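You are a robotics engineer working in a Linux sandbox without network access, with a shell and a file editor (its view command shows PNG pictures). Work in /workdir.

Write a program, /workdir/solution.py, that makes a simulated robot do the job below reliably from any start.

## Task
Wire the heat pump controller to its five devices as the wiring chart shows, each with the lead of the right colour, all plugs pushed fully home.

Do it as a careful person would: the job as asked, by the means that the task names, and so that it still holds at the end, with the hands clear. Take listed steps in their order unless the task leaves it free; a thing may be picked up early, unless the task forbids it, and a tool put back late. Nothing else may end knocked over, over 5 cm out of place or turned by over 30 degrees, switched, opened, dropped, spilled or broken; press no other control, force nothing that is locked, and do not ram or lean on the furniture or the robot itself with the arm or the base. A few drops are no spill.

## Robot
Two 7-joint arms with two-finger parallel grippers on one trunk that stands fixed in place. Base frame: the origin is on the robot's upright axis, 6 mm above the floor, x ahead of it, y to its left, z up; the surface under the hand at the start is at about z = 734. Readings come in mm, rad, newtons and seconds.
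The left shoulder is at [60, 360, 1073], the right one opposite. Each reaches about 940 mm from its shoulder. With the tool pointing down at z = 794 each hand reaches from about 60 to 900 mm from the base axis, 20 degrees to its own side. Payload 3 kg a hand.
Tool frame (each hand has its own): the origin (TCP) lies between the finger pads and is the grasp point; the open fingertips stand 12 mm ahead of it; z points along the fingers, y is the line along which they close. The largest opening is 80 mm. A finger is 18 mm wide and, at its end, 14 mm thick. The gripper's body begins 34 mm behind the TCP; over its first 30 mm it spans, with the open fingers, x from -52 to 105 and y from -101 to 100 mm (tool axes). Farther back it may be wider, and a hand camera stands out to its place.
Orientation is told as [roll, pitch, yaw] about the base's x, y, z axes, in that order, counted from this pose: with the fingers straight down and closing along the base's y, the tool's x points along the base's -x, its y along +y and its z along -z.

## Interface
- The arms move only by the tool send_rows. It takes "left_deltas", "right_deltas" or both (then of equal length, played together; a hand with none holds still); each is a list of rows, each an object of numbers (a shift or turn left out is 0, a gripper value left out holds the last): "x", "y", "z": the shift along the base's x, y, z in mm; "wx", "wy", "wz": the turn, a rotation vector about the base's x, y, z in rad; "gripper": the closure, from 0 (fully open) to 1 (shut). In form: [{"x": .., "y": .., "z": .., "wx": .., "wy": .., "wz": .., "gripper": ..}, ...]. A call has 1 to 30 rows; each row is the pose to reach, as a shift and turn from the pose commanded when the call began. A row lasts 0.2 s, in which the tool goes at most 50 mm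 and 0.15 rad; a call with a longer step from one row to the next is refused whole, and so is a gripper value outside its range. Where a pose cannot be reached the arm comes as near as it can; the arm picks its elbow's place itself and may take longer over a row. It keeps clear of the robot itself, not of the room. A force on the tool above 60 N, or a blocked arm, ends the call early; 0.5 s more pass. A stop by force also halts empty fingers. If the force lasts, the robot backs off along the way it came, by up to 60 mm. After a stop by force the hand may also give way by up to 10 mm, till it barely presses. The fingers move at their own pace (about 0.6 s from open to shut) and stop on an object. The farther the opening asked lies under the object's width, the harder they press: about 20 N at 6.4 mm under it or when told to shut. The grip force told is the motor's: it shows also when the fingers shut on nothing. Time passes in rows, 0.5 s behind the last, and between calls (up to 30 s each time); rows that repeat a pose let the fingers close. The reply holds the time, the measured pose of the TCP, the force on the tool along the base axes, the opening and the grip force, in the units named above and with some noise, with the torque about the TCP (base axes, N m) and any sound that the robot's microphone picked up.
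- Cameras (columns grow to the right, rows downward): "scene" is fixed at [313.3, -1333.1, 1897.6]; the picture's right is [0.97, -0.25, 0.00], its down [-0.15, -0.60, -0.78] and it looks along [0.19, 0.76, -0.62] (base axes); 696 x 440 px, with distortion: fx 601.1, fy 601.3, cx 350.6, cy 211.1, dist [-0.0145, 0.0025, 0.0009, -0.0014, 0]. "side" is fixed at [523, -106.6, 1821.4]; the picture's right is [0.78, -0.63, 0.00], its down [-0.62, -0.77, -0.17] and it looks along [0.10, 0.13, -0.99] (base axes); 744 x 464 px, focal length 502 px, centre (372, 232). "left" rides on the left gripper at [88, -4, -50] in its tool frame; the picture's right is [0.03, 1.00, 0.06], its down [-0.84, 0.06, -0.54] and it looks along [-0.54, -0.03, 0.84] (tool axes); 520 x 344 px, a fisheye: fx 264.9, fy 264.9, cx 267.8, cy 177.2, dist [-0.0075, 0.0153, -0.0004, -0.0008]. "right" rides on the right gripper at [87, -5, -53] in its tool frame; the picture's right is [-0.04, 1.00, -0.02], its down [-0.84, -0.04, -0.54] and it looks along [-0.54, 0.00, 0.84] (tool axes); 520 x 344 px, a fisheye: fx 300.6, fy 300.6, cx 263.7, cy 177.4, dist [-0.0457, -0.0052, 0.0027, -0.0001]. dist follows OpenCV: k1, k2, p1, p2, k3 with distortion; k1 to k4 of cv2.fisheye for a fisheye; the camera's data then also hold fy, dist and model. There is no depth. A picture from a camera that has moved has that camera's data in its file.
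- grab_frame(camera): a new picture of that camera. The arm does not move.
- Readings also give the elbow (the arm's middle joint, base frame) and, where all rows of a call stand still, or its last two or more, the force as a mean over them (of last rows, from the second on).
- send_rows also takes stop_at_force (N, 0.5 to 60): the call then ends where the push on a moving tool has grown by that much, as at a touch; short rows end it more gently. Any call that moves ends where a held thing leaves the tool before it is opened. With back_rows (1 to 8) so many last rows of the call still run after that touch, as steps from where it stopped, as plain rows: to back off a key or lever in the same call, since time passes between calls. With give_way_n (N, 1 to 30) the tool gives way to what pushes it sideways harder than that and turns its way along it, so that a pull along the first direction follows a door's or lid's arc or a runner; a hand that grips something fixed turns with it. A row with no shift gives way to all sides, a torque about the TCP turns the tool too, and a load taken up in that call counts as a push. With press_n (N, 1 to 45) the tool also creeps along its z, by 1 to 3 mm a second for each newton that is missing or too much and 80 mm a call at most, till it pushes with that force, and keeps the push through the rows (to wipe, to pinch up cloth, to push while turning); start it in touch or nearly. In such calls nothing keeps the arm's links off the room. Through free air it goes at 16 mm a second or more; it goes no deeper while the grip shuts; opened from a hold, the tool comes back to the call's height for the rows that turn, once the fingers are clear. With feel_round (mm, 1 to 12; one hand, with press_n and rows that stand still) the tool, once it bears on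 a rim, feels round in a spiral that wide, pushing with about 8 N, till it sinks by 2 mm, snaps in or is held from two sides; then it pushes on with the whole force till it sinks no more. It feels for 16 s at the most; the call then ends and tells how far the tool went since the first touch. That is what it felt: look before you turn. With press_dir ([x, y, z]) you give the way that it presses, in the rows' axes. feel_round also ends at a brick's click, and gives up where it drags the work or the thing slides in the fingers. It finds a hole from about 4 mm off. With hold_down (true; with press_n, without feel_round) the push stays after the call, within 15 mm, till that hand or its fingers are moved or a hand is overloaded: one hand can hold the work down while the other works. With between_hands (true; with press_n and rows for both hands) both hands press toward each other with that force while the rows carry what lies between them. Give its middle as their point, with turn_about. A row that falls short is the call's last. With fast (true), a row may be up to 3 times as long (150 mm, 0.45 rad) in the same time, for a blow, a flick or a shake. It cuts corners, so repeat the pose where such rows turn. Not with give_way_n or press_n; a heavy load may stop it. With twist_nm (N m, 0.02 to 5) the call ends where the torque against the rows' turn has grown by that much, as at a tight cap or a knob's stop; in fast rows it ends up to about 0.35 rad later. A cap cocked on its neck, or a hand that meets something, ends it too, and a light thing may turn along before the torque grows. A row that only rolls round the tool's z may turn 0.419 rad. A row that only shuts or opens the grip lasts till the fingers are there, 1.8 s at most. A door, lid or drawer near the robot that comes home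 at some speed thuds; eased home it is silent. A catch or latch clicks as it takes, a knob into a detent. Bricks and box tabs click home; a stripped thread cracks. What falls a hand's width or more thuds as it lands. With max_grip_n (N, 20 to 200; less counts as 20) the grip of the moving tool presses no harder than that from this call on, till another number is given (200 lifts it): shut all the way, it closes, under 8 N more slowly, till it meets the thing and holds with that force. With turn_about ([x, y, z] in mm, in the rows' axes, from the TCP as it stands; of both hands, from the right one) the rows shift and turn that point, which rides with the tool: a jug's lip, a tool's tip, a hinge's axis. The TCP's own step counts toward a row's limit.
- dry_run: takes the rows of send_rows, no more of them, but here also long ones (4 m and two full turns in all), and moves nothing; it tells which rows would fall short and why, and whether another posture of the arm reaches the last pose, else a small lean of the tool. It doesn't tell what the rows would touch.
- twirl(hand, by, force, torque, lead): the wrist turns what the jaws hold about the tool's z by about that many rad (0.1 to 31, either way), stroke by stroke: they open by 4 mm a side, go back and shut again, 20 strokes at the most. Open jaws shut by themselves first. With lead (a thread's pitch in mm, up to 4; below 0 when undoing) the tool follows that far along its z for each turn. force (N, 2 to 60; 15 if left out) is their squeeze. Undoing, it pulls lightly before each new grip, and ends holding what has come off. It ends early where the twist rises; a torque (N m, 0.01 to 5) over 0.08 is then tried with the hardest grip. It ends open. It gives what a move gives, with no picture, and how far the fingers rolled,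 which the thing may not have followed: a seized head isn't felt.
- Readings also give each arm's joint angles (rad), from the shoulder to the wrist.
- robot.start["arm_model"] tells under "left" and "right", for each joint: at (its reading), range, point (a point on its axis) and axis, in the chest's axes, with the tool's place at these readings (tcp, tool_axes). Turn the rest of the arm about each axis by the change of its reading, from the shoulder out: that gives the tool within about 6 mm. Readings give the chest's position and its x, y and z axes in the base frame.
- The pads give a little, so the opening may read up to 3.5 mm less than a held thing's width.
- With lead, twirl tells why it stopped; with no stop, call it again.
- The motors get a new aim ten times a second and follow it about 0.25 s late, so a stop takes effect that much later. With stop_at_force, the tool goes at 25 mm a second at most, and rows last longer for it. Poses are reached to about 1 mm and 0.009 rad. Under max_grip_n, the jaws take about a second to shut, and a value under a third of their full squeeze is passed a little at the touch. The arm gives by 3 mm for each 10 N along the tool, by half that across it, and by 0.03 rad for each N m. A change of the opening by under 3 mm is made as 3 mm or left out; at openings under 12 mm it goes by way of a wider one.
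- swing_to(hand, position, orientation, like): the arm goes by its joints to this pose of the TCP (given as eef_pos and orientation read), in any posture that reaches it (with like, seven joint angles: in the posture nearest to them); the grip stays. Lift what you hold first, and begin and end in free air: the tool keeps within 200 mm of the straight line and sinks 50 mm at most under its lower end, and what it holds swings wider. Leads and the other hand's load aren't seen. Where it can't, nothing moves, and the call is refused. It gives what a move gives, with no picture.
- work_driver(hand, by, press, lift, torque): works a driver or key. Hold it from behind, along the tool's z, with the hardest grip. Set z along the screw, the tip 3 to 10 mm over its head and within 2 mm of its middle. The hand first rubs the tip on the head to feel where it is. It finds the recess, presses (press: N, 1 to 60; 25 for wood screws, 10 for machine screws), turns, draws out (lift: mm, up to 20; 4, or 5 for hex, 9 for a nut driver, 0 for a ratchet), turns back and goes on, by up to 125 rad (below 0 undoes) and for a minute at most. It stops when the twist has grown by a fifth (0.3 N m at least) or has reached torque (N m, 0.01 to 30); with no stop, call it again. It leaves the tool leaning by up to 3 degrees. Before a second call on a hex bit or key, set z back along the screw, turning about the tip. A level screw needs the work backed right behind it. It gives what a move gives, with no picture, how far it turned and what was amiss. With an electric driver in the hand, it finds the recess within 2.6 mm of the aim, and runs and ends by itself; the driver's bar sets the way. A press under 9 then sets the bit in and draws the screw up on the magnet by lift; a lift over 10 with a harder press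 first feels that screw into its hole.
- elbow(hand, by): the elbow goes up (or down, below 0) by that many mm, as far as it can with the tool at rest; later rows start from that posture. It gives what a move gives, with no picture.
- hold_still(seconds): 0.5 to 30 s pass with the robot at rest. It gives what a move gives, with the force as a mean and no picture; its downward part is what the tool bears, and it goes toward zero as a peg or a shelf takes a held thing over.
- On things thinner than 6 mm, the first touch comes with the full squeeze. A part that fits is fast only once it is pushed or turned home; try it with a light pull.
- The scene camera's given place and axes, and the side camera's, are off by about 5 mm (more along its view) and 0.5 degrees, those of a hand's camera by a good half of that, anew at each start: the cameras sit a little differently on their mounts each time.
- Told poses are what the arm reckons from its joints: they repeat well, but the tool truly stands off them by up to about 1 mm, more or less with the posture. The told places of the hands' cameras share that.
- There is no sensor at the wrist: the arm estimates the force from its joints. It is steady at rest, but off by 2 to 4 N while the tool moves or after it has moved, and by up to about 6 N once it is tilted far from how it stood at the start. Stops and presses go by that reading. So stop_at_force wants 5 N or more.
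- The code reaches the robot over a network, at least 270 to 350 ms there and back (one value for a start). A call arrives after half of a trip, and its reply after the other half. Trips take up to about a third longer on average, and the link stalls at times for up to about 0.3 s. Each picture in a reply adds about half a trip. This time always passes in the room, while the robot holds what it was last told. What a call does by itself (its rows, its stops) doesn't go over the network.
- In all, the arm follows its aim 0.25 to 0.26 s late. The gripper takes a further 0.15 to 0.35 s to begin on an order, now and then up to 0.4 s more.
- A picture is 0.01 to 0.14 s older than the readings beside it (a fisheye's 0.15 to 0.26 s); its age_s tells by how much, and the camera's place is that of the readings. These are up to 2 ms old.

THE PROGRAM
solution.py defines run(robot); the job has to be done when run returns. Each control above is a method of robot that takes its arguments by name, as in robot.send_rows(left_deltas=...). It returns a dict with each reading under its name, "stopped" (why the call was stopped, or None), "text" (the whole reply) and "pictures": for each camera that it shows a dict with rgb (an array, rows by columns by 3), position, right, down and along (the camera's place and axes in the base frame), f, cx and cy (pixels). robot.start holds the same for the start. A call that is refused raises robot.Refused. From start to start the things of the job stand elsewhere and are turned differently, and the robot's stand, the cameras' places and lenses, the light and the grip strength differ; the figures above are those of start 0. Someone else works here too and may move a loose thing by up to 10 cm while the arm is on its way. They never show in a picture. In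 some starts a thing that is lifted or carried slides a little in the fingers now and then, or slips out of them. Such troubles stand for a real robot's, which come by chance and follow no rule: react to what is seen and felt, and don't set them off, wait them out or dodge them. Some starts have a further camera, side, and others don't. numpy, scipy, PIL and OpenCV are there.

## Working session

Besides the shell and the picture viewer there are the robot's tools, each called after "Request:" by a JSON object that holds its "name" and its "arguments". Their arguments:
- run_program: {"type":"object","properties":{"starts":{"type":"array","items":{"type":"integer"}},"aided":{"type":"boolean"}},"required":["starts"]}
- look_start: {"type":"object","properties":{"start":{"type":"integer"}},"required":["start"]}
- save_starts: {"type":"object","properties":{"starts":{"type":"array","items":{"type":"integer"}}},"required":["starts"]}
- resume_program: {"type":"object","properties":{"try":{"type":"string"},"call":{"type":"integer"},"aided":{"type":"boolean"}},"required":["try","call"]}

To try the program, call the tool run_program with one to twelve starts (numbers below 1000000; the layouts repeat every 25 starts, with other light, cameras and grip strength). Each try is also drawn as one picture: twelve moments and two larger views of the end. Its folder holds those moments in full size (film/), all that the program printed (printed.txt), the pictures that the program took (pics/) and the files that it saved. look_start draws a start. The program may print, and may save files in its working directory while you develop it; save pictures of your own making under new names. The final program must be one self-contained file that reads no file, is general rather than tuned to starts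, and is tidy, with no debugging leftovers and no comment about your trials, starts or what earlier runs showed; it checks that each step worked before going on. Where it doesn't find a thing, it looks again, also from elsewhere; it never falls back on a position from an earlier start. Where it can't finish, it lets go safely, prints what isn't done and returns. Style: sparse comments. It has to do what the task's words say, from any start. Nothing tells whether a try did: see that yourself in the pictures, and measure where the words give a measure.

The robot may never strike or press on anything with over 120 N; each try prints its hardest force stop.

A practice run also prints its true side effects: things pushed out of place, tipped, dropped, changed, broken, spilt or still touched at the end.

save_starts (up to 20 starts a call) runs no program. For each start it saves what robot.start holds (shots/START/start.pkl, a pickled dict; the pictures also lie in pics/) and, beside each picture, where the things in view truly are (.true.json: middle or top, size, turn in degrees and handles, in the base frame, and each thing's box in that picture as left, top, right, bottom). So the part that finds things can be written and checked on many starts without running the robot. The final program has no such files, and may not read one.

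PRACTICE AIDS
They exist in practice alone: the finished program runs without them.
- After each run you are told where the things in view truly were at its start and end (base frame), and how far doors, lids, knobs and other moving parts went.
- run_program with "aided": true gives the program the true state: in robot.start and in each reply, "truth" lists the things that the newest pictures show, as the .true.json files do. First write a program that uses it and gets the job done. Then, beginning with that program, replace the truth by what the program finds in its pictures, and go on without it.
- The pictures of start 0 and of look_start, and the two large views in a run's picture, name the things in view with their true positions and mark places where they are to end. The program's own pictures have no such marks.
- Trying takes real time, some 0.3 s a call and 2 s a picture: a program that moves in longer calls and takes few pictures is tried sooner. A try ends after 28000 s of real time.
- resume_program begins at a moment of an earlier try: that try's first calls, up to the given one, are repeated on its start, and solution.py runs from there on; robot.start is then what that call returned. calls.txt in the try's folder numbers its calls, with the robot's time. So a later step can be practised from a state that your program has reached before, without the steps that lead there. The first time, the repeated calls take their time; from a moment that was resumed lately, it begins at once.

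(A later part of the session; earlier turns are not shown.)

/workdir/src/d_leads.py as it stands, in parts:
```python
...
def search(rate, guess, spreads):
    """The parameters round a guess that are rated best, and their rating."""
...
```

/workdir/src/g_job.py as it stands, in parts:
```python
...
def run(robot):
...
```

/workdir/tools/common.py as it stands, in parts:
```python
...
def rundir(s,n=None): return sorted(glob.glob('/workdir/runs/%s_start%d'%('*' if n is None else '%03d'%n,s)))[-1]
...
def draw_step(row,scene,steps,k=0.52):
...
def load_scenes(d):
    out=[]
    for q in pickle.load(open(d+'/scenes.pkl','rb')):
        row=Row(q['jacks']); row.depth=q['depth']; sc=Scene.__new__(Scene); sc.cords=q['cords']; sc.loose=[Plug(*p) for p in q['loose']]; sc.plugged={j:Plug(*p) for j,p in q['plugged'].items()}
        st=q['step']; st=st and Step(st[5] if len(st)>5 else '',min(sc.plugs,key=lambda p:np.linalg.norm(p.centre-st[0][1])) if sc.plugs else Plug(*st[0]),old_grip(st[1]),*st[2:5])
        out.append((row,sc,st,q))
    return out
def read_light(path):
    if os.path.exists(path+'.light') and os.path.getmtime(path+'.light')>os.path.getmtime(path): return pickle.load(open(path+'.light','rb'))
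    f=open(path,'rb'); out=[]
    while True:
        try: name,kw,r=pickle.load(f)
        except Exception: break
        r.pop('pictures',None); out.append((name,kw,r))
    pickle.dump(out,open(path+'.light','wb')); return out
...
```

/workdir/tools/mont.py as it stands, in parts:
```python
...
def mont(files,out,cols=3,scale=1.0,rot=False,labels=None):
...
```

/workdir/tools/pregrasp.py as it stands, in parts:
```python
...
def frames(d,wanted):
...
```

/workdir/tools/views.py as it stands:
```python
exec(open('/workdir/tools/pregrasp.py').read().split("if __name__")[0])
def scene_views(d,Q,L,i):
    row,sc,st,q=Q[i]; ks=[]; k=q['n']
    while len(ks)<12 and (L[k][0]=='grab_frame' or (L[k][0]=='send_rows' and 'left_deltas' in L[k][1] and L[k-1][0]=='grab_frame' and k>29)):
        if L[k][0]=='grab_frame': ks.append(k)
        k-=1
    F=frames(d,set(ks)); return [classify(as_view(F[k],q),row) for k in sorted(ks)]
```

Request:
{"name": "run_program", "arguments": {"starts": [59,60,61,62,63,64,65,66,67,68,69,74], "aided": true}}

```text
start 59: the program ran to its end; ended at 883 s after 396 calls; force stops 0; side effects: none; picture: runs/016_start59/film.png
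truly, at the start (base frame, mm): green lead middle [656.0, 370.0, 746.0]; green plug middle [614.0, 286.0, 751.0], turned -174.0 degrees; green plug middle [597.0, 225.0, 751.0], turned 150.0 degrees; red lead middle [711.0, 263.0, 746.0]; red plug middle [631.0, 152.0, 751.0], turned 135.0 degrees; red plug middle [711.0, 128.0, 751.0], turned -163.0 degrees; yellow lead middle [569.0, 64.0, 746.0]; yellow plug middle [596.0, -77.0, 751.0], turned -162.0 degrees; yellow plug middle [621.0, -49.0, 751.0], turned -168.0 degrees; blue lead middle [711.0, -217.0, 746.0]; blue plug middle [679.0, -80.0, 751.0], turned -6.0 degrees; blue plug middle [722.0, -96.0, 751.0], turned 37.0 degrees; white lead middle [608.0, -311.0, 746.0]; white plug middle [586.0, -177.0, 751.0], turned 6.0 degrees; white plug middle [633.0, -178.0, 751.0], turned -15.0 degrees
truly, at the end (base frame, mm): green lead middle [689.0, -64.0, 767.0]; green plug middle [773.0, 102.0, 787.0], turned -87.0 degrees; green plug middle [789.0, -221.0, 786.0], turned -89.0 degrees; red lead middle [648.0, 196.0, 762.0]; red plug middle [766.0, 259.0, 787.0], turned -87.0 degrees; red plug middle [771.0, 149.0, 786.0], turned -87.0 degrees; yellow lead middle [698.0, -132.0, 766.0]; yellow plug middle [792.0, -310.0, 788.0], turned -91.0 degrees; yellow plug middle [778.0, 7.0, 787.0], turned -90.0 degrees; blue lead middle [692.0, 178.0, 778.0]; blue plug middle [776.0, 53.0, 787.0], turned -85.0 degrees; blue plug middle [760.0, 368.0, 787.0], turned -87.0 degrees; white lead middle [654.0, -89.0, 759.0]; white plug middle [780.0, -41.0, 787.0], turned -87.0 degrees; white plug middle [785.0, -136.0, 787.0], turned -87.0 degrees; poe oil bottle middle [858.0, -510.0, 854.0], turned 117.0 degrees

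start 60: the program ran to its end; ended at 1573 s after 836 calls; force stops 0; side effects: none; picture: runs/016_start60/film.png
truly, at the start (base frame, mm): green lead middle [601.0, 340.0, 736.0]; green plug middle [575.0, 210.0, 740.0], turned -171.0 degrees; green plug middle [658.0, 203.0, 740.0], turned -165.0 degrees; red lead middle [661.0, 230.0, 735.0]; red plug middle [720.0, 99.0, 740.0], turned -140.0 degrees; red plug middle [735.0, 130.0, 740.0], turned -161.0 degrees; yellow lead middle [623.0, 103.0, 735.0]; yellow plug middle [579.0, 37.0, 740.0], turned 170.0 degrees; yellow plug middle [582.0, -39.0, 740.0], turned 167.0 degrees; blue lead middle [601.0, -202.0, 736.0]; blue plug middle [635.0, -61.0, 740.0], turned -22.0 degrees; blue plug middle [687.0, -105.0, 740.0], turned -17.0 degrees; white lead middle [558.0, -279.0, 735.0]; white plug middle [582.0, -128.0, 740.0], turned -38.0 degrees; white plug middle [632.0, -188.0, 740.0], turned -12.0 degrees
truly, at the end (base frame, mm): green lead middle [687.0, -113.0, 763.0]; green plug middle [766.0, 56.0, 777.0], turned -88.0 degrees; green plug middle [764.0, -267.0, 772.0], turned -77.0 degrees; red lead middle [643.0, 154.0, 755.0]; red plug middle [765.0, 106.0, 777.0], turned 91.0 degrees; red plug middle [764.0, 212.0, 777.0], turned 90.0 degrees; yellow lead middle [690.0, -199.0, 772.0]; yellow plug middle [767.0, -43.0, 777.0], turned -89.0 degrees; yellow plug middle [770.0, -358.0, 776.0], turned -90.0 degrees; blue lead middle [682.0, 154.0, 769.0]; blue plug middle [766.0, 7.0, 777.0], turned -90.0 degrees; blue plug middle [763.0, 322.0, 777.0], turned -89.0 degrees; white lead middle [652.0, -130.0, 755.0]; white plug middle [768.0, -183.0, 776.0], turned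 -90.0 degrees; white plug middle [767.0, -92.0, 778.0], turned 93.0 degrees

start 61: the program ran to its end; ended at 1052 s after 496 calls; force stops 0; side effects: none; picture: runs/016_start61/film.png
truly, at the start (base frame, mm): green lead middle [716.0, 332.0, 736.0]; green plug middle [608.0, 258.0, 739.0], turned 110.0 degrees; green plug middle [618.0, 244.0, 740.0], turned 125.0 degrees; red lead middle [777.0, 209.0, 763.0]; red plug middle [663.0, 137.0, 739.0], turned 137.0 degrees; red plug middle [706.0, 121.0, 739.0], turned 128.0 degrees; yellow lead middle [546.0, 92.0, 733.0]; yellow plug middle [592.0, -48.0, 739.0], turned -154.0 degrees; yellow plug middle [630.0, 2.0, 739.0], turned -162.0 degrees; blue lead middle [790.0, -242.0, 778.0]; blue plug middle [740.0, -180.0, 740.0], turned 25.0 degrees; blue plug middle [755.0, -89.0, 740.0], turned 23.0 degrees; white lead middle [673.0, -296.0, 735.0]; white plug middle [656.0, -179.0, 740.0], turned 8.0 degrees; white plug middle [640.0, -158.0, 739.0], turned -7.0 degrees
truly, at the end (base frame, mm): green lead middle [691.0, -94.0, 762.0]; green plug middle [773.0, 71.0, 776.0], turned -87.0 degrees; green plug middle [784.0, -253.0, 776.0], turned -87.0 degrees; red lead middle [659.0, 189.0, 750.0]; red plug middle [768.0, 227.0, 776.0], turned -88.0 degrees; red plug middle [772.0, 120.0, 776.0], turned -89.0 degrees; yellow lead middle [699.0, -185.0, 762.0]; yellow plug middle [777.0, -28.0, 776.0], turned -87.0 degrees; yellow plug middle [788.0, -343.0, 776.0], turned -89.0 degrees; blue lead middle [666.0, 179.0, 758.0]; blue plug middle [764.0, 336.0, 776.0], turned -87.0 degrees; blue plug middle [775.0, 22.0, 777.0], turned -89.0 degrees; white lead middle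 [653.0, -135.0, 749.0]; white plug middle [778.0, -76.0, 776.0], turned -88.0 degrees; white plug middle [782.0, -168.0, 776.0], turned -88.0 degrees

start 62: the program ran to its end; ended at 837 s after 400 calls; force stops 0; side effects: none; picture: runs/016_start62/film.png
truly, at the start (base frame, mm): green lead middle [612.0, 460.0, 738.0]; green plug middle [571.0, 328.0, 742.0], turned -165.0 degrees; green plug middle [665.0, 326.0, 742.0], turned -176.0 degrees; red lead middle [752.0, 261.0, 738.0]; red plug middle [691.0, 136.0, 742.0], turned 163.0 degrees; red plug middle [754.0, 124.0, 742.0], turned 161.0 degrees; yellow lead middle [625.0, 166.0, 738.0]; yellow plug middle [580.0, 37.0, 742.0], turned 170.0 degrees; yellow plug middle [624.0, 30.0, 742.0], turned 170.0 degrees; blue lead middle [725.0, -94.0, 738.0]; blue plug middle [645.0, 15.0, 742.0], turned 30.0 degrees; blue plug middle [736.0, 52.0, 742.0], turned 21.0 degrees; white lead middle [528.0, -167.0, 736.0]; white plug middle [559.0, -27.0, 743.0], turned -22.0 degrees; white plug middle [648.0, -90.0, 742.0], turned -48.0 degrees
truly, at the end (base frame, mm): green lead middle [675.0, -58.0, 764.0]; green plug middle [767.0, 106.0, 779.0], turned -92.0 degrees; green plug middle [751.0, -217.0, 779.0], turned -93.0 degrees; red lead middle [649.0, 212.0, 754.0]; red plug middle [774.0, 262.0, 779.0], turned -92.0 degrees; red plug middle [769.0, 154.0, 779.0], turned -93.0 degrees; yellow lead middle [651.0, -137.0, 754.0]; yellow plug middle [747.0, -307.0, 779.0], turned -94.0 degrees; yellow plug middle [762.0, 10.0, 779.0], turned -93.0 degrees; blue lead middle [694.0, 220.0, 768.0]; blue plug middle [764.0, 58.0, 779.0], turned -93.0 degrees; blue plug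 middle [779.0, 372.0, 780.0], turned -92.0 degrees; white lead middle [628.0, -77.0, 751.0]; white plug middle [760.0, -38.0, 778.0], turned -92.0 degrees; white plug middle [755.0, -132.0, 778.0], turned -18.0 degrees

start 63: the program ran to its end; ended at 920 s after 423 calls; force stops 0; side effects: none; picture: runs/016_start63/film.png
truly, at the start (base frame, mm): green lead middle [597.0, 414.0, 739.0]; green plug middle [583.0, 267.0, 745.0], turned -161.0 degrees; green plug middle [695.0, 309.0, 745.0], turned -168.0 degrees; red lead middle [739.0, 218.0, 741.0]; red plug middle [686.0, 92.0, 745.0], turned 166.0 degrees; red plug middle [728.0, 82.0, 745.0], turned 166.0 degrees; yellow lead middle [650.0, 61.0, 741.0]; yellow plug middle [593.0, -39.0, 745.0], turned 154.0 degrees; yellow plug middle [627.0, -88.0, 745.0], turned 147.0 degrees; blue lead middle [722.0, -218.0, 741.0]; blue plug middle [696.0, -80.0, 745.0], turned 29.0 degrees; blue plug middle [764.0, -97.0, 745.0], turned -27.0 degrees; white lead middle [642.0, -251.0, 741.0]; white plug middle [562.0, -126.0, 745.0], turned 31.0 degrees; white plug middle [649.0, -124.0, 745.0], turned 31.0 degrees; spray can middle [867.0, -471.0, 838.0], turned -146.0 degrees
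truly, at the end (base frame, mm): green lead middle [675.0, -75.0, 765.0]; green plug middle [778.0, 76.0, 783.0], turned -94.0 degrees; green plug middle [751.0, -247.0, 783.0], turned -95.0 degrees; red lead middle [667.0, 171.0, 757.0]; red plug middle [782.0, 125.0, 782.0], turned 84.0 degrees; red plug middle [790.0, 230.0, 782.0], turned 88.0 degrees; yellow lead middle [679.0, -175.0, 774.0]; yellow plug middle [770.0, -23.0, 783.0], turned -94.0 degrees; yellow plug middle [744.0, -337.0, 783.0], turned -96.0 degrees; blue lead middle [686.0, 197.0, 770.0]; blue plug middle [773.0, 27.0, 783.0], turned -95.0 degrees; blue plug middle [799.0, 340.0, 783.0], turned 87.0 degrees; white lead middle [638.0, -111.0, 755.0]; white plug middle [758.0, -163.0, 782.0], turned -95.0 degrees; white plug middle [766.0, -72.0, 783.0], turned -94.0 degrees; spray can middle [867.0, -471.0, 838.0], turned -146.0 degrees

start 64: the program ran to its end; ended at 913 s after 429 calls; force stops 0; side effects: none; picture: runs/016_start64/film.png
truly, at the start (base frame, mm): green lead middle [721.0, 338.0, 736.0]; green plug middle [683.0, 205.0, 741.0], turned 179.0 degrees; green plug middle [727.0, 205.0, 741.0], turned 179.0 degrees; red lead middle [653.0, 256.0, 740.0]; red plug middle [721.0, 157.0, 742.0], turned -128.0 degrees; red plug middle [713.0, 139.0, 741.0], turned -154.0 degrees; yellow lead middle [589.0, 147.0, 736.0]; yellow plug middle [580.0, 30.0, 741.0], turned -173.0 degrees; yellow plug middle [615.0, -1.0, 741.0], turned 176.0 degrees; blue lead middle [730.0, -166.0, 737.0]; blue plug middle [730.0, -56.0, 741.0], turned 42.0 degrees; blue plug middle [696.0, -26.0, 741.0], turned 10.0 degrees; white lead middle [586.0, -301.0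, 736.0]; white plug middle [570.0, -152.0, 741.0], turned -8.0 degrees; white plug middle [655.0, -191.0, 741.0], turned -20.0 degrees; poe oil bottle middle [960.0, -299.0, 844.0], turned -134.0 degrees
truly, at the end (base frame, mm): green lead middle [710.0, -66.0, 782.0]; green plug middle [783.0, 83.0, 777.0], turned -93.0 degrees; green plug middle [764.0, -239.0, 778.0], turned -94.0 degrees; red lead middle [696.0, 136.0, 768.0]; red plug middle [792.0, 240.0, 777.0], turned -93.0 degrees; red plug middle [786.0, 132.0, 777.0], turned -93.0 degrees; yellow lead middle [690.0, -130.0, 764.0]; yellow plug middle [758.0, -328.0, 777.0], turned -95.0 degrees; yellow plug middle [777.0, -12.0, 777.0], turned -95.0 degrees; blue lead middle [716.0, 157.0, 771.0]; blue plug middle [799.0, 349.0, 777.0], turned -93.0 degrees; blue plug middle [780.0, 35.0, 777.0], turned -92.0 degrees; white lead middle [712.0, -28.0, 766.0]; white plug middle [769.0, -154.0, 777.0], turned -95.0 degrees; white plug middle [774.0, -61.0, 777.0], turned -93.0 degrees

start 65: the program ran to its end; ended at 873 s after 422 calls; force stops 0; side effects: none; picture: runs/016_start65/film.png
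truly, at the start (base frame, mm): green lead middle [588.0, 328.0, 745.0]; green plug middle [584.0, 267.0, 746.0], turned 117.0 degrees; green plug middle [607.0, 186.0, 748.0], turned -176.0 degrees; red lead middle [662.0, 134.0, 742.0]; red plug middle [669.0, 12.0, 746.0], turned -138.0 degrees; red plug middle [728.0, 6.0, 746.0], turned -157.0 degrees; yellow lead middle [543.0, 8.0, 739.0]; yellow plug middle [567.0, -138.0, 746.0], turned -167.0 degrees; yellow plug middle [626.0, -87.0, 746.0], turned -154.0 degrees; blue lead middle [718.0, -235.0, 742.0]; blue plug middle [681.0, -88.0, 746.0], turned 4.0 degrees; blue plug middle [738.0, -122.0, 746.0], turned 22.0 degrees; white lead middle [602.0, -376.0, 742.0]; white plug middle [573.0, -238.0, 746.0], turned -16.0 degrees; white plug middle [649.0, -251.0, 746.0], turned 9.0 degrees
truly, at the end (base frame, mm): green lead middle [702.0, -136.0, 773.0]; green plug middle [780.0, 30.0, 781.0], turned 91.0 degrees; green plug middle [768.0, -290.0, 782.0], turned -147.0 degrees; red lead middle [663.0, 137.0, 756.0]; red plug middle [786.0, 189.0, 781.0], turned -92.0 degrees; red plug middle [782.0, 78.0, 782.0], turned -92.0 degrees; yellow lead middle [669.0, -216.0, 760.0]; yellow plug middle [765.0, -380.0, 782.0], turned -93.0 degrees; yellow plug middle [777.0, -63.0, 782.0], turned -92.0 degrees; blue lead middle [700.0, 146.0, 771.0]; blue plug middle [778.0, -15.0, 782.0], turned -95.0 degrees; blue plug middle [790.0, 299.0, 782.0], turned -92.0 degrees; white lead middle [656.0, -170.0, 754.0]; white plug middle [771.0, -205.0, 781.0], turned -93.0 degrees; white plug middle [775.0, -109.0, 782.0], turned -92.0 degrees; liquid receiver middle [850.0, 507.0, 819.0], turned -132.0 degrees

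start 66: the program ran to its end; ended at 1050 s after 514 calls; force stops 2, the hardest at 94 N; side effects: none; picture: runs/016_start66/film.png
truly, at the start (base frame, mm): green lead middle [616.0, 317.0, 751.0]; green plug middle [584.0, 217.0, 755.0], turned -132.0 degrees; green plug middle [679.0, 176.0, 755.0], turned -146.0 degrees; red lead middle [746.0, 129.0, 751.0]; red plug middle [690.0, 9.0, 755.0], turned 159.0 degrees; red plug middle [731.0, -7.0, 755.0], turned 159.0 degrees; yellow lead middle [636.0, 37.0, 752.0]; yellow plug middle [558.0, -12.0, 755.0], turned 76.0 degrees; yellow plug middle [586.0, -78.0, 755.0], turned 104.0 degrees; blue lead middle [730.0, -174.0, 752.0]; blue plug middle [706.0, -36.0, 755.0], turned 34.0 degrees; blue plug middle [689.0, -70.0, 756.0], turned 40.0 degrees; white lead middle [545.0, -424.0, 751.0]; white plug middle [557.0, -318.0, 756.0], turned -27.0 degrees; white plug middle [563.0, -282.0, 755.0], turned -33.0 degrees
truly, at the end (base frame, mm): green lead middle [654.0, -130.0, 773.0]; green plug middle [736.0, -305.0, 790.0], turned -96.0 degrees; green plug middle [770.0, 16.0, 791.0], turned -96.0 degrees; red lead middle [661.0, 134.0, 764.0]; red plug middle [787.0, 173.0, 790.0], turned -96.0 degrees; red plug middle [775.0, 62.0, 790.0], turned -96.0 degrees; yellow lead middle [670.0, -225.0, 785.0]; yellow plug middle [726.0, -394.0, 791.0], turned -97.0 degrees; yellow plug middle [760.0, -78.0, 792.0], turned 85.0 degrees; blue lead middle [709.0, 126.0, 782.0]; blue plug middle [765.0, -31.0, 790.0], turned 84.0 degrees; blue plug middle [798.0, 282.0, 790.0], turned -97.0 degrees; white lead middle [665.0, -89.0, 782.0]; white plug middle [744.0, -219.0, 791.0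], turned -101.0 degrees; white plug middle [754.0, -124.0, 791.0], turned -98.0 degrees

start 67: the program ran to its end; ended at 801 s after 368 calls; force stops 0; side effects: none; picture: runs/016_start67/film.png
truly, at the start (base frame, mm): green lead middle [590.0, 343.0, 745.0]; green plug middle [548.0, 185.0, 749.0], turned 171.0 degrees; green plug middle [646.0, 245.0, 749.0], turned 168.0 degrees; red lead middle [583.0, 72.0, 745.0]; red plug middle [667.0, -44.0, 749.0], turned -112.0 degrees; red plug middle [675.0, -3.0, 749.0], turned -131.0 degrees; yellow lead middle [530.0, 26.0, 734.0]; yellow plug middle [574.0, -83.0, 750.0], turned -112.0 degrees; yellow plug middle [631.0, -76.0, 749.0], turned -146.0 degrees; blue lead middle [682.0, -209.0, 745.0]; blue plug middle [686.0, -85.0, 749.0], turned -26.0 degrees; blue plug middle [771.0, -92.0, 749.0], turned -40.0 degrees; white lead middle [612.0, -295.0, 746.0]; white plug middle [579.0, -191.0, 750.0], turned 15.0 degrees; white plug middle [568.0, -155.0, 749.0], turned -1.0 degrees
truly, at the end (base frame, mm): green lead middle [694.0, -116.0, 766.0]; green plug middle [770.0, 54.0, 784.0], turned -86.0 degrees; green plug middle [794.0, -267.0, 784.0], turned -145.0 degrees; red lead middle [643.0, 141.0, 763.0]; red plug middle [759.0, 212.0, 784.0], turned -85.0 degrees; red plug middle [767.0, 100.0, 784.0], turned -86.0 degrees; yellow lead middle [687.0, -202.0, 764.0]; yellow plug middle [801.0, -356.0, 784.0], turned -87.0 degrees; yellow plug middle [777.0, -39.0, 784.0], turned -85.0 degrees; blue lead middle [680.0, 156.0, 765.0]; blue plug middle [750.0, 321.0, 784.0], turned -84.0 degrees; blue plug middle [774.0, 8.0, 784.0], turned -86.0 degrees; white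 lead middle [668.0, -162.0, 758.0]; white plug middle [788.0, -182.0, 784.0], turned -86.0 degrees; white plug middle [781.0, -85.0, 784.0], turned -85.0 degrees

start 68: the program ran to its end; ended at 1095 s after 496 calls; force stops 0; side effects: none; picture: runs/016_start68/film.png
truly, at the start (base frame, mm): green lead middle [702.0, 394.0, 739.0]; green plug middle [589.0, 289.0, 743.0], turned 136.0 degrees; green plug middle [698.0, 269.0, 743.0], turned 139.0 degrees; red lead middle [753.0, 220.0, 739.0]; red plug middle [675.0, 113.0, 743.0], turned 148.0 degrees; red plug middle [712.0, 89.0, 743.0], turned 148.0 degrees; yellow lead middle [630.0, 144.0, 739.0]; yellow plug middle [605.0, 23.0, 743.0], turned 159.0 degrees; yellow plug middle [664.0, 6.0, 743.0], turned -177.0 degrees; blue lead middle [722.0, -194.0, 739.0]; blue plug middle [695.0, -75.0, 743.0], turned -35.0 degrees; blue plug middle [743.0, -56.0, 743.0], turned 9.0 degrees; white lead middle [644.0, -206.0, 739.0]; white plug middle [575.0, -107.0, 743.0], turned -11.0 degrees; white plug middle [669.0, -53.0, 743.0], turned -8.0 degrees
truly, at the end (base frame, mm): green lead middle [687.0, -60.0, 760.0]; green plug middle [785.0, 98.0, 778.0], turned -93.0 degrees; green plug middle [767.0, -223.0, 778.0], turned -93.0 degrees; red lead middle [670.0, 207.0, 752.0]; red plug middle [794.0, 255.0, 778.0], turned -92.0 degrees; red plug middle [788.0, 144.0, 779.0], turned -94.0 degrees; yellow lead middle [667.0, -150.0, 760.0]; yellow plug middle [762.0, -313.0, 778.0], turned -94.0 degrees; yellow plug middle [780.0, 5.0, 779.0], turned -93.0 degrees; blue lead middle [694.0, 213.0, 766.0]; blue plug middle [783.0, 51.0, 778.0], turned -94.0 degrees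; blue plug middle [799.0, 365.0, 779.0], turned -93.0 degrees; white lead middle [651.0, -86.0, 752.0]; white plug middle [772.0, -138.0, 778.0], turned -94.0 degrees; white plug middle [777.0, -42.0, 779.0], turned -93.0 degrees

start 69: the program ran to its end; ended at 908 s after 408 calls; force stops 0; side effects: none; picture: runs/016_start69/film.png
truly, at the start (base frame, mm): green lead middle [660.0, 230.0, 743.0]; green plug middle [649.0, 91.0, 747.0], turned 155.0 degrees; green plug middle [630.0, 113.0, 747.0], turned 154.0 degrees; red lead middle [724.0, 100.0, 742.0]; red plug middle [735.0, -42.0, 747.0], turned -156.0 degrees; red plug middle [781.0, -17.0, 747.0], turned -174.0 degrees; yellow lead middle [573.0, 22.0, 742.0]; yellow plug middle [599.0, -112.0, 747.0], turned -160.0 degrees; yellow plug middle [640.0, -97.0, 747.0], turned -160.0 degrees; blue lead middle [732.0, -274.0, 742.0]; blue plug middle [656.0, -160.0, 747.0], turned 37.0 degrees; blue plug middle [707.0, -143.0, 747.0], turned 38.0 degrees; white lead middle [559.0, -308.0, 742.0]; white plug middle [588.0, -169.0, 747.0], turned -26.0 degrees; white plug middle [677.0, -226.0, 747.0], turned -50.0 degrees; poe oil bottle middle [874.0, 447.0, 849.0], turned -104.0 degrees
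truly, at the end (base frame, mm): green lead middle [683.0, -174.0, 771.0]; green plug middle [779.0, -16.0, 784.0], turned -92.0 degrees; green plug middle [760.0, -339.0, 785.0], turned -93.0 degrees; red lead middle [662.0, 92.0, 758.0]; red plug middle [788.0, 140.0, 784.0], turned -93.0 degrees; red plug middle [782.0, 34.0, 784.0], turned -94.0 degrees; yellow lead middle [660.0, -266.0, 761.0]; yellow plug middle [755.0, -429.0, 784.0], turned -94.0 degrees; yellow plug middle [773.0, -114.0, 784.0], turned -92.0 degrees; blue lead middle [721.0, 118.0, 792.0]; blue plug middle [776.0, -64.0, 785.0], turned -95.0 degrees; blue plug middle [794.0, 250.0, 784.0], turned -93.0 degrees; white lead middle [643.0, -205.0, 756.0]; white plug middle [765.0, -254.0, 784.0], turned -94.0 degrees; white plug middle [770.0, -163.0, 784.0], turned -93.0 degrees

start 74: the program ran to its end; ended at 1214 s after 585 calls; force stops 0; side effects: none; picture: runs/016_start74/film.png
truly, at the start (base frame, mm): green lead middle [553.0, 388.0, 744.0]; green plug middle [567.0, 249.0, 748.0], turned -164.0 degrees; green plug middle [590.0, 265.0, 748.0], turned -173.0 degrees; red lead middle [682.0, 208.0, 744.0]; red plug middle [686.0, 89.0, 748.0], turned -154.0 degrees; red plug middle [730.0, 69.0, 748.0], turned -173.0 degrees; yellow lead middle [527.0, 155.0, 743.0]; yellow plug middle [637.0, 85.0, 748.0], turned -136.0 degrees; yellow plug middle [611.0, 54.0, 748.0], turned -128.0 degrees; blue lead middle [691.0, -226.0, 744.0]; blue plug middle [643.0, -99.0, 748.0], turned -2.0 degrees; blue plug middle [762.0, -92.0, 748.0], turned -23.0 degrees; white lead middle [617.0, -257.0, 744.0]; white plug middle [574.0, -118.0, 748.0], turned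 13.0 degrees; white plug middle [596.0, -141.0, 748.0], turned 31.0 degrees
truly, at the end (base frame, mm): green lead middle [654.0, -53.0, 760.0]; green plug middle [764.0, -206.0, 784.0], turned -88.0 degrees; green plug middle [747.0, 115.0, 783.0], turned -86.0 degrees; red lead middle [620.0, 214.0, 756.0]; red plug middle [738.0, 273.0, 783.0], turned -86.0 degrees; red plug middle [744.0, 163.0, 783.0], turned -88.0 degrees; yellow lead middle [692.0, -139.0, 771.0]; yellow plug middle [752.0, 22.0, 783.0], turned -86.0 degrees; yellow plug middle [768.0, -296.0, 783.0], turned -88.0 degrees; blue lead middle [653.0, 222.0, 772.0]; blue plug middle [749.0, 69.0, 783.0], turned -88.0 degrees; blue plug middle [732.0, 383.0, 784.0], turned -86.0 degrees; white lead middle [681.0, -25.0, 765.0]; white plug middle [759.0, -121.0, 784.0], turned -87.0 degrees; white plug middle [754.0, -25.0, 783.0], turned -87.0 degrees
```

```bash
cd /workdir && cp -r src tmp/src_016; tail -qn1 runs/016_*/out.txt | sort | uniq -c; tools/brief.sh 16 | grep -E '==|<|push|haul' | sed 's/<missed> <stopped>/<m>/; s/ c[-0-9.]*\/[0-9.]*//; s/ @[0-9]*//' | cut -c1-120
```

```text
     11 All ten plugs are home.
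      1 The green lead has 1 of its plugs not home.
== runs/016_start59
12 8+2 y(146,-69,10,-8) R plug 9 o24 w13.3 <m> n2 -0.1:10*
== runs/016_start60
1 1+9 y(222,39,7,-113) L plug 5 o28 w13.3 n6 -1.8:37 <regrip> n8 2.6:44*
2 2+8 w(204,-137,8,52) R plug 7 o24 w13.3 <m> n7 0.9:40*
10 6+4 y(127,-142,14,-57) R plug 9 o28 w13.3 n5 -3.5:38 <regrip> n8 1.4:46*
12 7+3 w(100,-68,8,-9) R plug 6 o24 w13.3 <m> n6 0.9:29*
14 8+2 g(109,35,7,61) R plug 8 o28e40 w13.3 <missed> n6 -2.0:36 <regrip> n12 6.4:46
15 9+1 g(29,-275,45,0) R push 8 o20 <FAILED>
16 9+1 g(29,-275,45,0) R push 8 o20 <FAILED>
17 9+1 g(29,-275,45,0) R push 8 o20 <FAILED>
18 9+1 g(29,-275,45,0) R push 8 o20 <FAILED>
19 9+1 g(29,-275,45,0) R push 8 o20 <FAILED>
20 9+1 g(29,-275,45,0) R push 8 o20 <FAILED>
21 9+1 g(29,-275,45,0) R push 8 o20 <FAILED>
22 9+1 g(29,-275,45,0) R push 8 o20 <FAILED>
23 9+1 g(29,-275,45,0) R push 8 o20 <FAILED>
24 9+1 g(29,-275,45,0) R push 8 o20 <FAILED>
25 9+1 g(29,-275,45,0) R push 8 o20 <FAILED>
26 9+1 g(29,-275,45,0) R push 8 o20 <FAILED>
27 9+1 g(30,-275,45,0) R push 8 o20 <FAILED>
28 9+1 g(29,-275,45,0) R push 8 o20 <FAILED>
29 9+1 g(29,-275,45,0) R push 8 o20 <FAILED>
31 10+0 g(29,-275,45,0) R push 8 o20 <FAILED>
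32 10+0 g(29,-275,45,0) R push 8 o20 <FAILED>
33 10+0 g(29,-275,45,0) R push 8 o20 <FAILED>
34 10+0 g(29,-275,45,0) R push 8 o20 <FAILED>
35 10+0 g(29,-275,45,0) R push 8 o20 <FAILED>
36 10+0 g(29,-275,45,0) R push 8 o20 <FAILED>
37 10+0 g(29,-275,45,0) R push 8 o20 <FAILED>
38 10+0 g(29,-275,45,0) R push 8 o20 <FAILED>
39 10+0 g(29,-275,45,0) R push 8 o20 <FAILED>
40 10+0 g(29,-275,45,0) R push 8 o20 <FAILED>
41 10+0 g(29,-275,45,0) R push 8 o20 <FAILED>
42 10+0 g(29,-275,45,0) R push 8 o20 <FAILED>
43 10+0 g(29,-275,45,0) R push 8 o20 <FAILED>
44 10+0 g(29,-275,45,0) R push 8 o20 <FAILED>
== runs/016_start61
12 8+2 g(111,-33,12,-75) R plug 8 o41 w13.9 n6 -0.6:36 <regrip> n6 4.0:36*
14 9+1 b(69,11,8,-1) L lay_ L98 o25 w2.2 <stopped> <pop>
== runs/016_start62
== runs/016_start63
7 5+5 b(28,-24,8,-18) L lay_ L86 o13 w1.6 <thud>
8 5+5 b(131,323,7,19) L plug 0 o24 w13.3 <missed> n4 0.4:23*
== runs/016_start64
5 3+7 w(113,-218,7,-18) R plug 6 o24 w13.3 <missed> n5 0.4:30*
9 6+4 g(48,143,13,-3) L lay_ L86 o13 w3.3 <thud>
== runs/016_start65
13 9+1 g(101,243,7,60) L lay_ L38 o25e38 w1.6 <thud>
== runs/016_start66
8 5+5 w(145,-257,10,-76) R plug 6 o24 w12.7 <FAILED>
11 6+4 b(123,260,10,98) L plug 0 o24 w12.8 <missed> n5 0.1:29*
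16 9+1 g(157,-23,10,92) L plug 3 o28 w12.8 <stopped> n6 2.1:31* <stopped>
17 10+0 r(21,205,43,0) L push 1 o20 w5.0 n8 -3.8:51
18 10+0 r(20,94,43,0) L push 2 o20 w5.3 n7 -3.2:50
19 10+0 b(21,0,43,0) R push 4 o20 w4.9 n10 -2.9:51
== runs/016_start67
3 2+8 w(195,-178,9,77) R plug 7 o24e40 w12.5 <m> n5 -1.5:39 <regrip> n3 0.7:22*
== runs/016_start68
6 4+6 y(196,-123,7,-120) R plug 9 o51 w15.1 n5 -5.0:41 <regrip> n5 8.0:1 <FAILED>
12 6+4 w(93,-96,7,69) R plug 6 o28 w12.5 <m> n6 -0.2:30*
13 7+3 b(89,-209,7,-20) L plug 0 o24e27 w12.5 <missed> n6 -1.4:45 <regrip> n2 -1.1:24*
== runs/016_start69
0 0+10 w(199,-119,8,68) R plug 7 o24 w13.7 <m> n6 0.7:28*
11 8+2 b(49,77,7,64) R lay_ L98 o25e38 w2.9 <thud>
== runs/016_start74
0 0+10 w(200,-180,8,100) R plug 6 o24e42 w18.2 <FAILED>
2 0+10 w(228,-145,11,163) R plug 6 o28 w12.9 n7 0.4:40 <regrip> n7 1.8:46*
4 2+8 r(70,109,8,-60) L plug 2 o51 w13.8 <missed> n6 -0.8:36 <regrip> n17 3.3:42*
5 3+7 w(25,-80,9,32) R lay_ L74 o25e23 w0.0 <FAILED>
11 6+4 b(117,-205,8,-45) L plug 0 o24 w12.9 <m> n6 -3.5:38 <regrip> n6 -0.4:39*
12 7+2 y(20,-365,43,0) R haul L236 o25 w2.7
17 9+1 w(26,-83,10,28) R lay_ L44 o33e38 w0.0 <FAILED>
18 9+1 w(19,-94,43,0) L haul L308 o25 w2.9 <stopped> <FAILED>
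19 9+1 w(22,-176,9,-58) R lay_ L50 o30 w2.9 <thud>
```

```bash
cd /workdir && tools/brief.sh 16 60 | sed -n '16,17p'| cut -c1-40; python3 - <<'E'
import re,subprocess
for s,k,h,c in ((60,14,'R','green'),(66,16,'L','green')):
    t=open('/workdir/runs/016_start%d/out.txt'%s).read()
    a,b=[int(re.search(r'\[(\d+) \S+ STEP %d '%j,t)[1]) for j in (k,k+1)]
    print('\n'.join(l[:150] for l in t.split('STEP %d '%k)[1].split('jackfit')[0].split('\n') if 'inhand' in l or 'stopped' in l or 'lean' in l))
    o=subprocess.run('python3 tools/trace.py 16 %d %s %s %d %d'%(s,h,c,a+5,b-9),shell=True,capture_output=True,text=True).stdout
    print('\n'.join(re.sub(r' T .*?(snap|pop|$)',r' \1',l).replace('.0','')[:100] for l in o.split('\n')))
E
```

```text
14 @392 8+2 g(109,35,7,61) R plug 8 c4.8
15 @436 9+1 g(29,-275,45,0) R push 8 c1.
t=861 in 8 loose 2 green at gap 109 side 35 h 7 hd 61 rise 0.00 right plug_in 8 cost 4.8/4.8 open 28e40 lean 0.18
[402 75s] inhand 0.61 [14.18  0.21  1.33] -2.3 [-1.2 -1.3  1.4]
-- 60 green
397 tcp 113 34 14 y49 w 13.3 F2 | 97 50 8 y45 t0 | 15 48 45 y0 t1 
398 tcp 76 -234 240 y6 w 13.3 F2 | 53 -232 233 y2 t0 | 15 48 45 y1 t1 
399 tcp 70 -275 240 y0 w 13.3 F2 | 48 -276 234 y-3 t0 | 15 48 45 y1 t0 
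400 tcp 60 -275 95 y0 w 13.3 F2 | 37 -277 88 y-3 t0 | 15 48 45 y1 t0 
401 rel -28.3 -0.6 0.9 y-3 t0 tcp -50.6 0.5 7.7 F -1 -1 1 
403 rel -30.3 -1.6 0.9 y-3 t0 tcp -52.8 -0.1 8.3 F -2 -1 2 
404 rel -22.3 0.3 -0.1 y-3 t0 tcp -45.1 1.2 6.4 F -13 1 3 
405 rel -24.3 -1.7 0.9 y-3 t1 tcp -46.5 -0.3 7.9 F 1 -1 -1 
406 rel -20.3 -1.7 -3.1 y10 t8 tcp -41.9 -1.7 1.8 F -8 -3 7 
407 rel -20.3 -1.7 -4.1 y11 t9 tcp -41.7 -1.6 1.1 F -15 -2 6 
408 rel -20.3 -1.7 -4.1 y12 t11 tcp -41.4 -1.3 0.2 F -21 -2 5 
409 rel -20.3 -1.7 -5.1 y14 t13 tcp -41 -1.1 -1 F -28 -2 3 
410 rel -20.3 -0.7 -6.1 y16 t15 tcp -40.1 -1.1 -2.4 F -34 -1 0 
411 rel -19.3 -0.7 -7.1 y19 t19 tcp -39.3 -0.9 -4.1 F -36 0 -2 
412 rel -20.3 -0.7 -5.1 y12 t13 tcp -40 -0.3 -0.7 F -6 -3 -7 
413 rel -20.3 -0.7 -5.1 y12 t13 tcp -40 -0.3 -0.7 F -2 -1 -1 
414 rel -20.3 -0.7 -5.1 y12 t13 tcp -40.1 -0.3 -0.7 F -2 -1 -1 
415 rel -20.3 -0.7 -5.1 y12 t13 tcp -40.1 -0.2 -0.7 F -15 -4 -5 
416 rel -20.3 -0.7 -5.1 y12 t13 tcp -40 -0.1 -0.7 F -26 -3 -0 
417 rel -20.3 -0.7 -5.1 y13 t14 tcp -39.6 0.3 -1.8 F -32 -3 0 
418 rel -19.3 -0.7 -7.1 y17 t19 tcp -38.5 0.1 -3.9 F -36 -2 -2 
419 rel -19.3 -0.7 -8.1 y20 t22 tcp -37.4 0 -5.5 F -41 -1 -3 
420 rel -18.3 -0.7 -8.1 y20 t22 tcp -37.2 0 -5.6 F -45 -1 -1 
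421 rel -18.3 -0.7 -8.1 y20 t23 tcp -35.8 0.1 -6 F -48 -1 1 
422 rel -18.3 -0.7 -8.1 y20 t23 tcp -34.7 0.2 -6.1 F -47 -0 1 
423 rel -18.3 -0.7 -8.1 y21 t23 tcp -33.2 0.1 -6.3 F -47 1 0 
424 rel -18.3 -0.7 -8.1 y21 t23 tcp -32.1 -0 -6.1 F -46 1 0 
425 rel -18.3 -0.7 -8.1 y21 t23 tcp -30.9 0.2 -6.3 F -46 0 0 
426 rel -20.3 0.3 -5.1 y12 t13 tcp -30.9 0.2 -6.2 F 2 -0 1 
427 rel -20.3 0.3 -5.1 y12 t13 tcp -113.3 -2.3 142.5 F -0 0 1 

t=882 in 9 loose 1 green at gap 157 side -23 h 10 hd 92 rise -0.12 left plug_in 3 cost 0.8/0.8 open 28 lean 0.06
      [420] ['stopped in row 13 (left hand): the force on the tool passed its limit at 65 N (the readings are from after the']
[424 66s] inhand 0.88 [ 0.77 -0.13 -0.63] -3.4 [-1.9 -1.   0.7]
      [434] ['stopped in row 2 (left hand): the force on the tool passed its limit at 94 N (the readings are from after the ']
-- 66 green
419 tcp 157 -25 15 y81 w 12.8 F1 | 157 -18 10 y80 t-8 | 14 -275 43 y0 t0 
420 tcp 151 -37 206 y79 w 13 F15 | 150 -30 201 y80 t-8 | 14 -275 42 y0 t0 
421 tcp 114 48 83 y0 w 12.8 F3 | 108 48 78 y0 t-2 | 14 -275 42 y0 t1 
422 tcp 60 47 95 y0 w 12.8 F2 | 54 48 90 y0 t-2 | 14 -275 42 y0 t1 
423 rel -42.3 0.9 1.4 y0 t-2 tcp -48.8 0.8 5.7 F -2 -1 1 
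425 rel -33.2 0.9 2.4 y0 t-2 tcp -39.2 0.4 7.1 F -0 -0 -2 
426 rel -23.1 -0 0.4 y0 t-2 tcp -28.9 0.1 5.7 F -6 -1 2 
427 rel -22.1 0.1 0.4 y0 t-2 tcp -28.2 -0.4 5 F -13 0 2 
428 rel -20.1 0.3 0.4 y0 t-2 tcp -26.2 -0.3 5.6 F -18 2 4 
429 rel -16.1 0.7 0.4 y0 t-2 tcp -22.5 -0.3 5.6 F -16 1 1 snap
430 rel -15 -0.2 0.4 y0 t-2 tcp -21.3 -0.2 5.4 F -21 2 3 
431 rel -15.1 0.8 0.4 y0 t-2 tcp -21.4 -0.1 5.4 F -31 3 4 
432 rel -15.1 0.8 0.4 y0 t-3 tcp -21.5 -0.1 5.5 F -2 -0 0 
433 rel -15.1 0.8 0.4 y0 t-3 tcp -116.4 -12 134.5 F 17 -32 -26 
```

```bash
cd /workdir && cat > tmp/h2.py <<'E'
exec(open('/workdir/tools/views.py').read())
d=rundir(66,16); L=read_light(d+'/log.pkl'); Q=load_scenes(d); row=Q[0][0]
ks=[k for k in range(408,443) if L[k][0]=='grab_frame' and L[k][1]['camera']=='left']; print(ks)
F=frames(d,set(ks)); ks=[ks[0]]+ks[2:6]
ims=[F[k][1]['rgb'] for k in ks]
a=[draw_step(Q[i][0],Q[i][1],[Q[i][2]])[:172] for i in (16,17)]
mont(ims+[np.vstack(a)],'/workdir/tmp/a.png',3,1,labels=list(map(str,ks))+[''])
for k in (433,434): r=L[k][2]; print(r['left_eef_pos'],r['left_wrist_force'],r['left_ft_torque'],r['left_grip_width'],L[k][1]['left_deltas'][-1])
E
python3 tmp/h2.py
```

```text
[410, 414, 416, 424, 435, 438, 442]
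[667.9, 14.2, 925.1] [13.1, -33.4, -26.5] [0.47, -0.06, 0.66] 28.8 {'x': -102.55582071905906, 'y': 11.111534996757825, 'z': 138.98416865636898, 'wx': 0.0, 'wy': 0.0, 'wz': 0.0}
[675.8, 33.6, 925.3] [2.7, 3.1, -4.1] [-0.09, 0.29, 0.25] 68.3 {'x': 60.86934331410794, 'y': 179.53755062732534, 'z': 25.0, 'wx': 0.058166546468106414, 'wy': 0.536858131047648, 'wz': -9.109950404517685e-19, 'gripper': 0.0}
```

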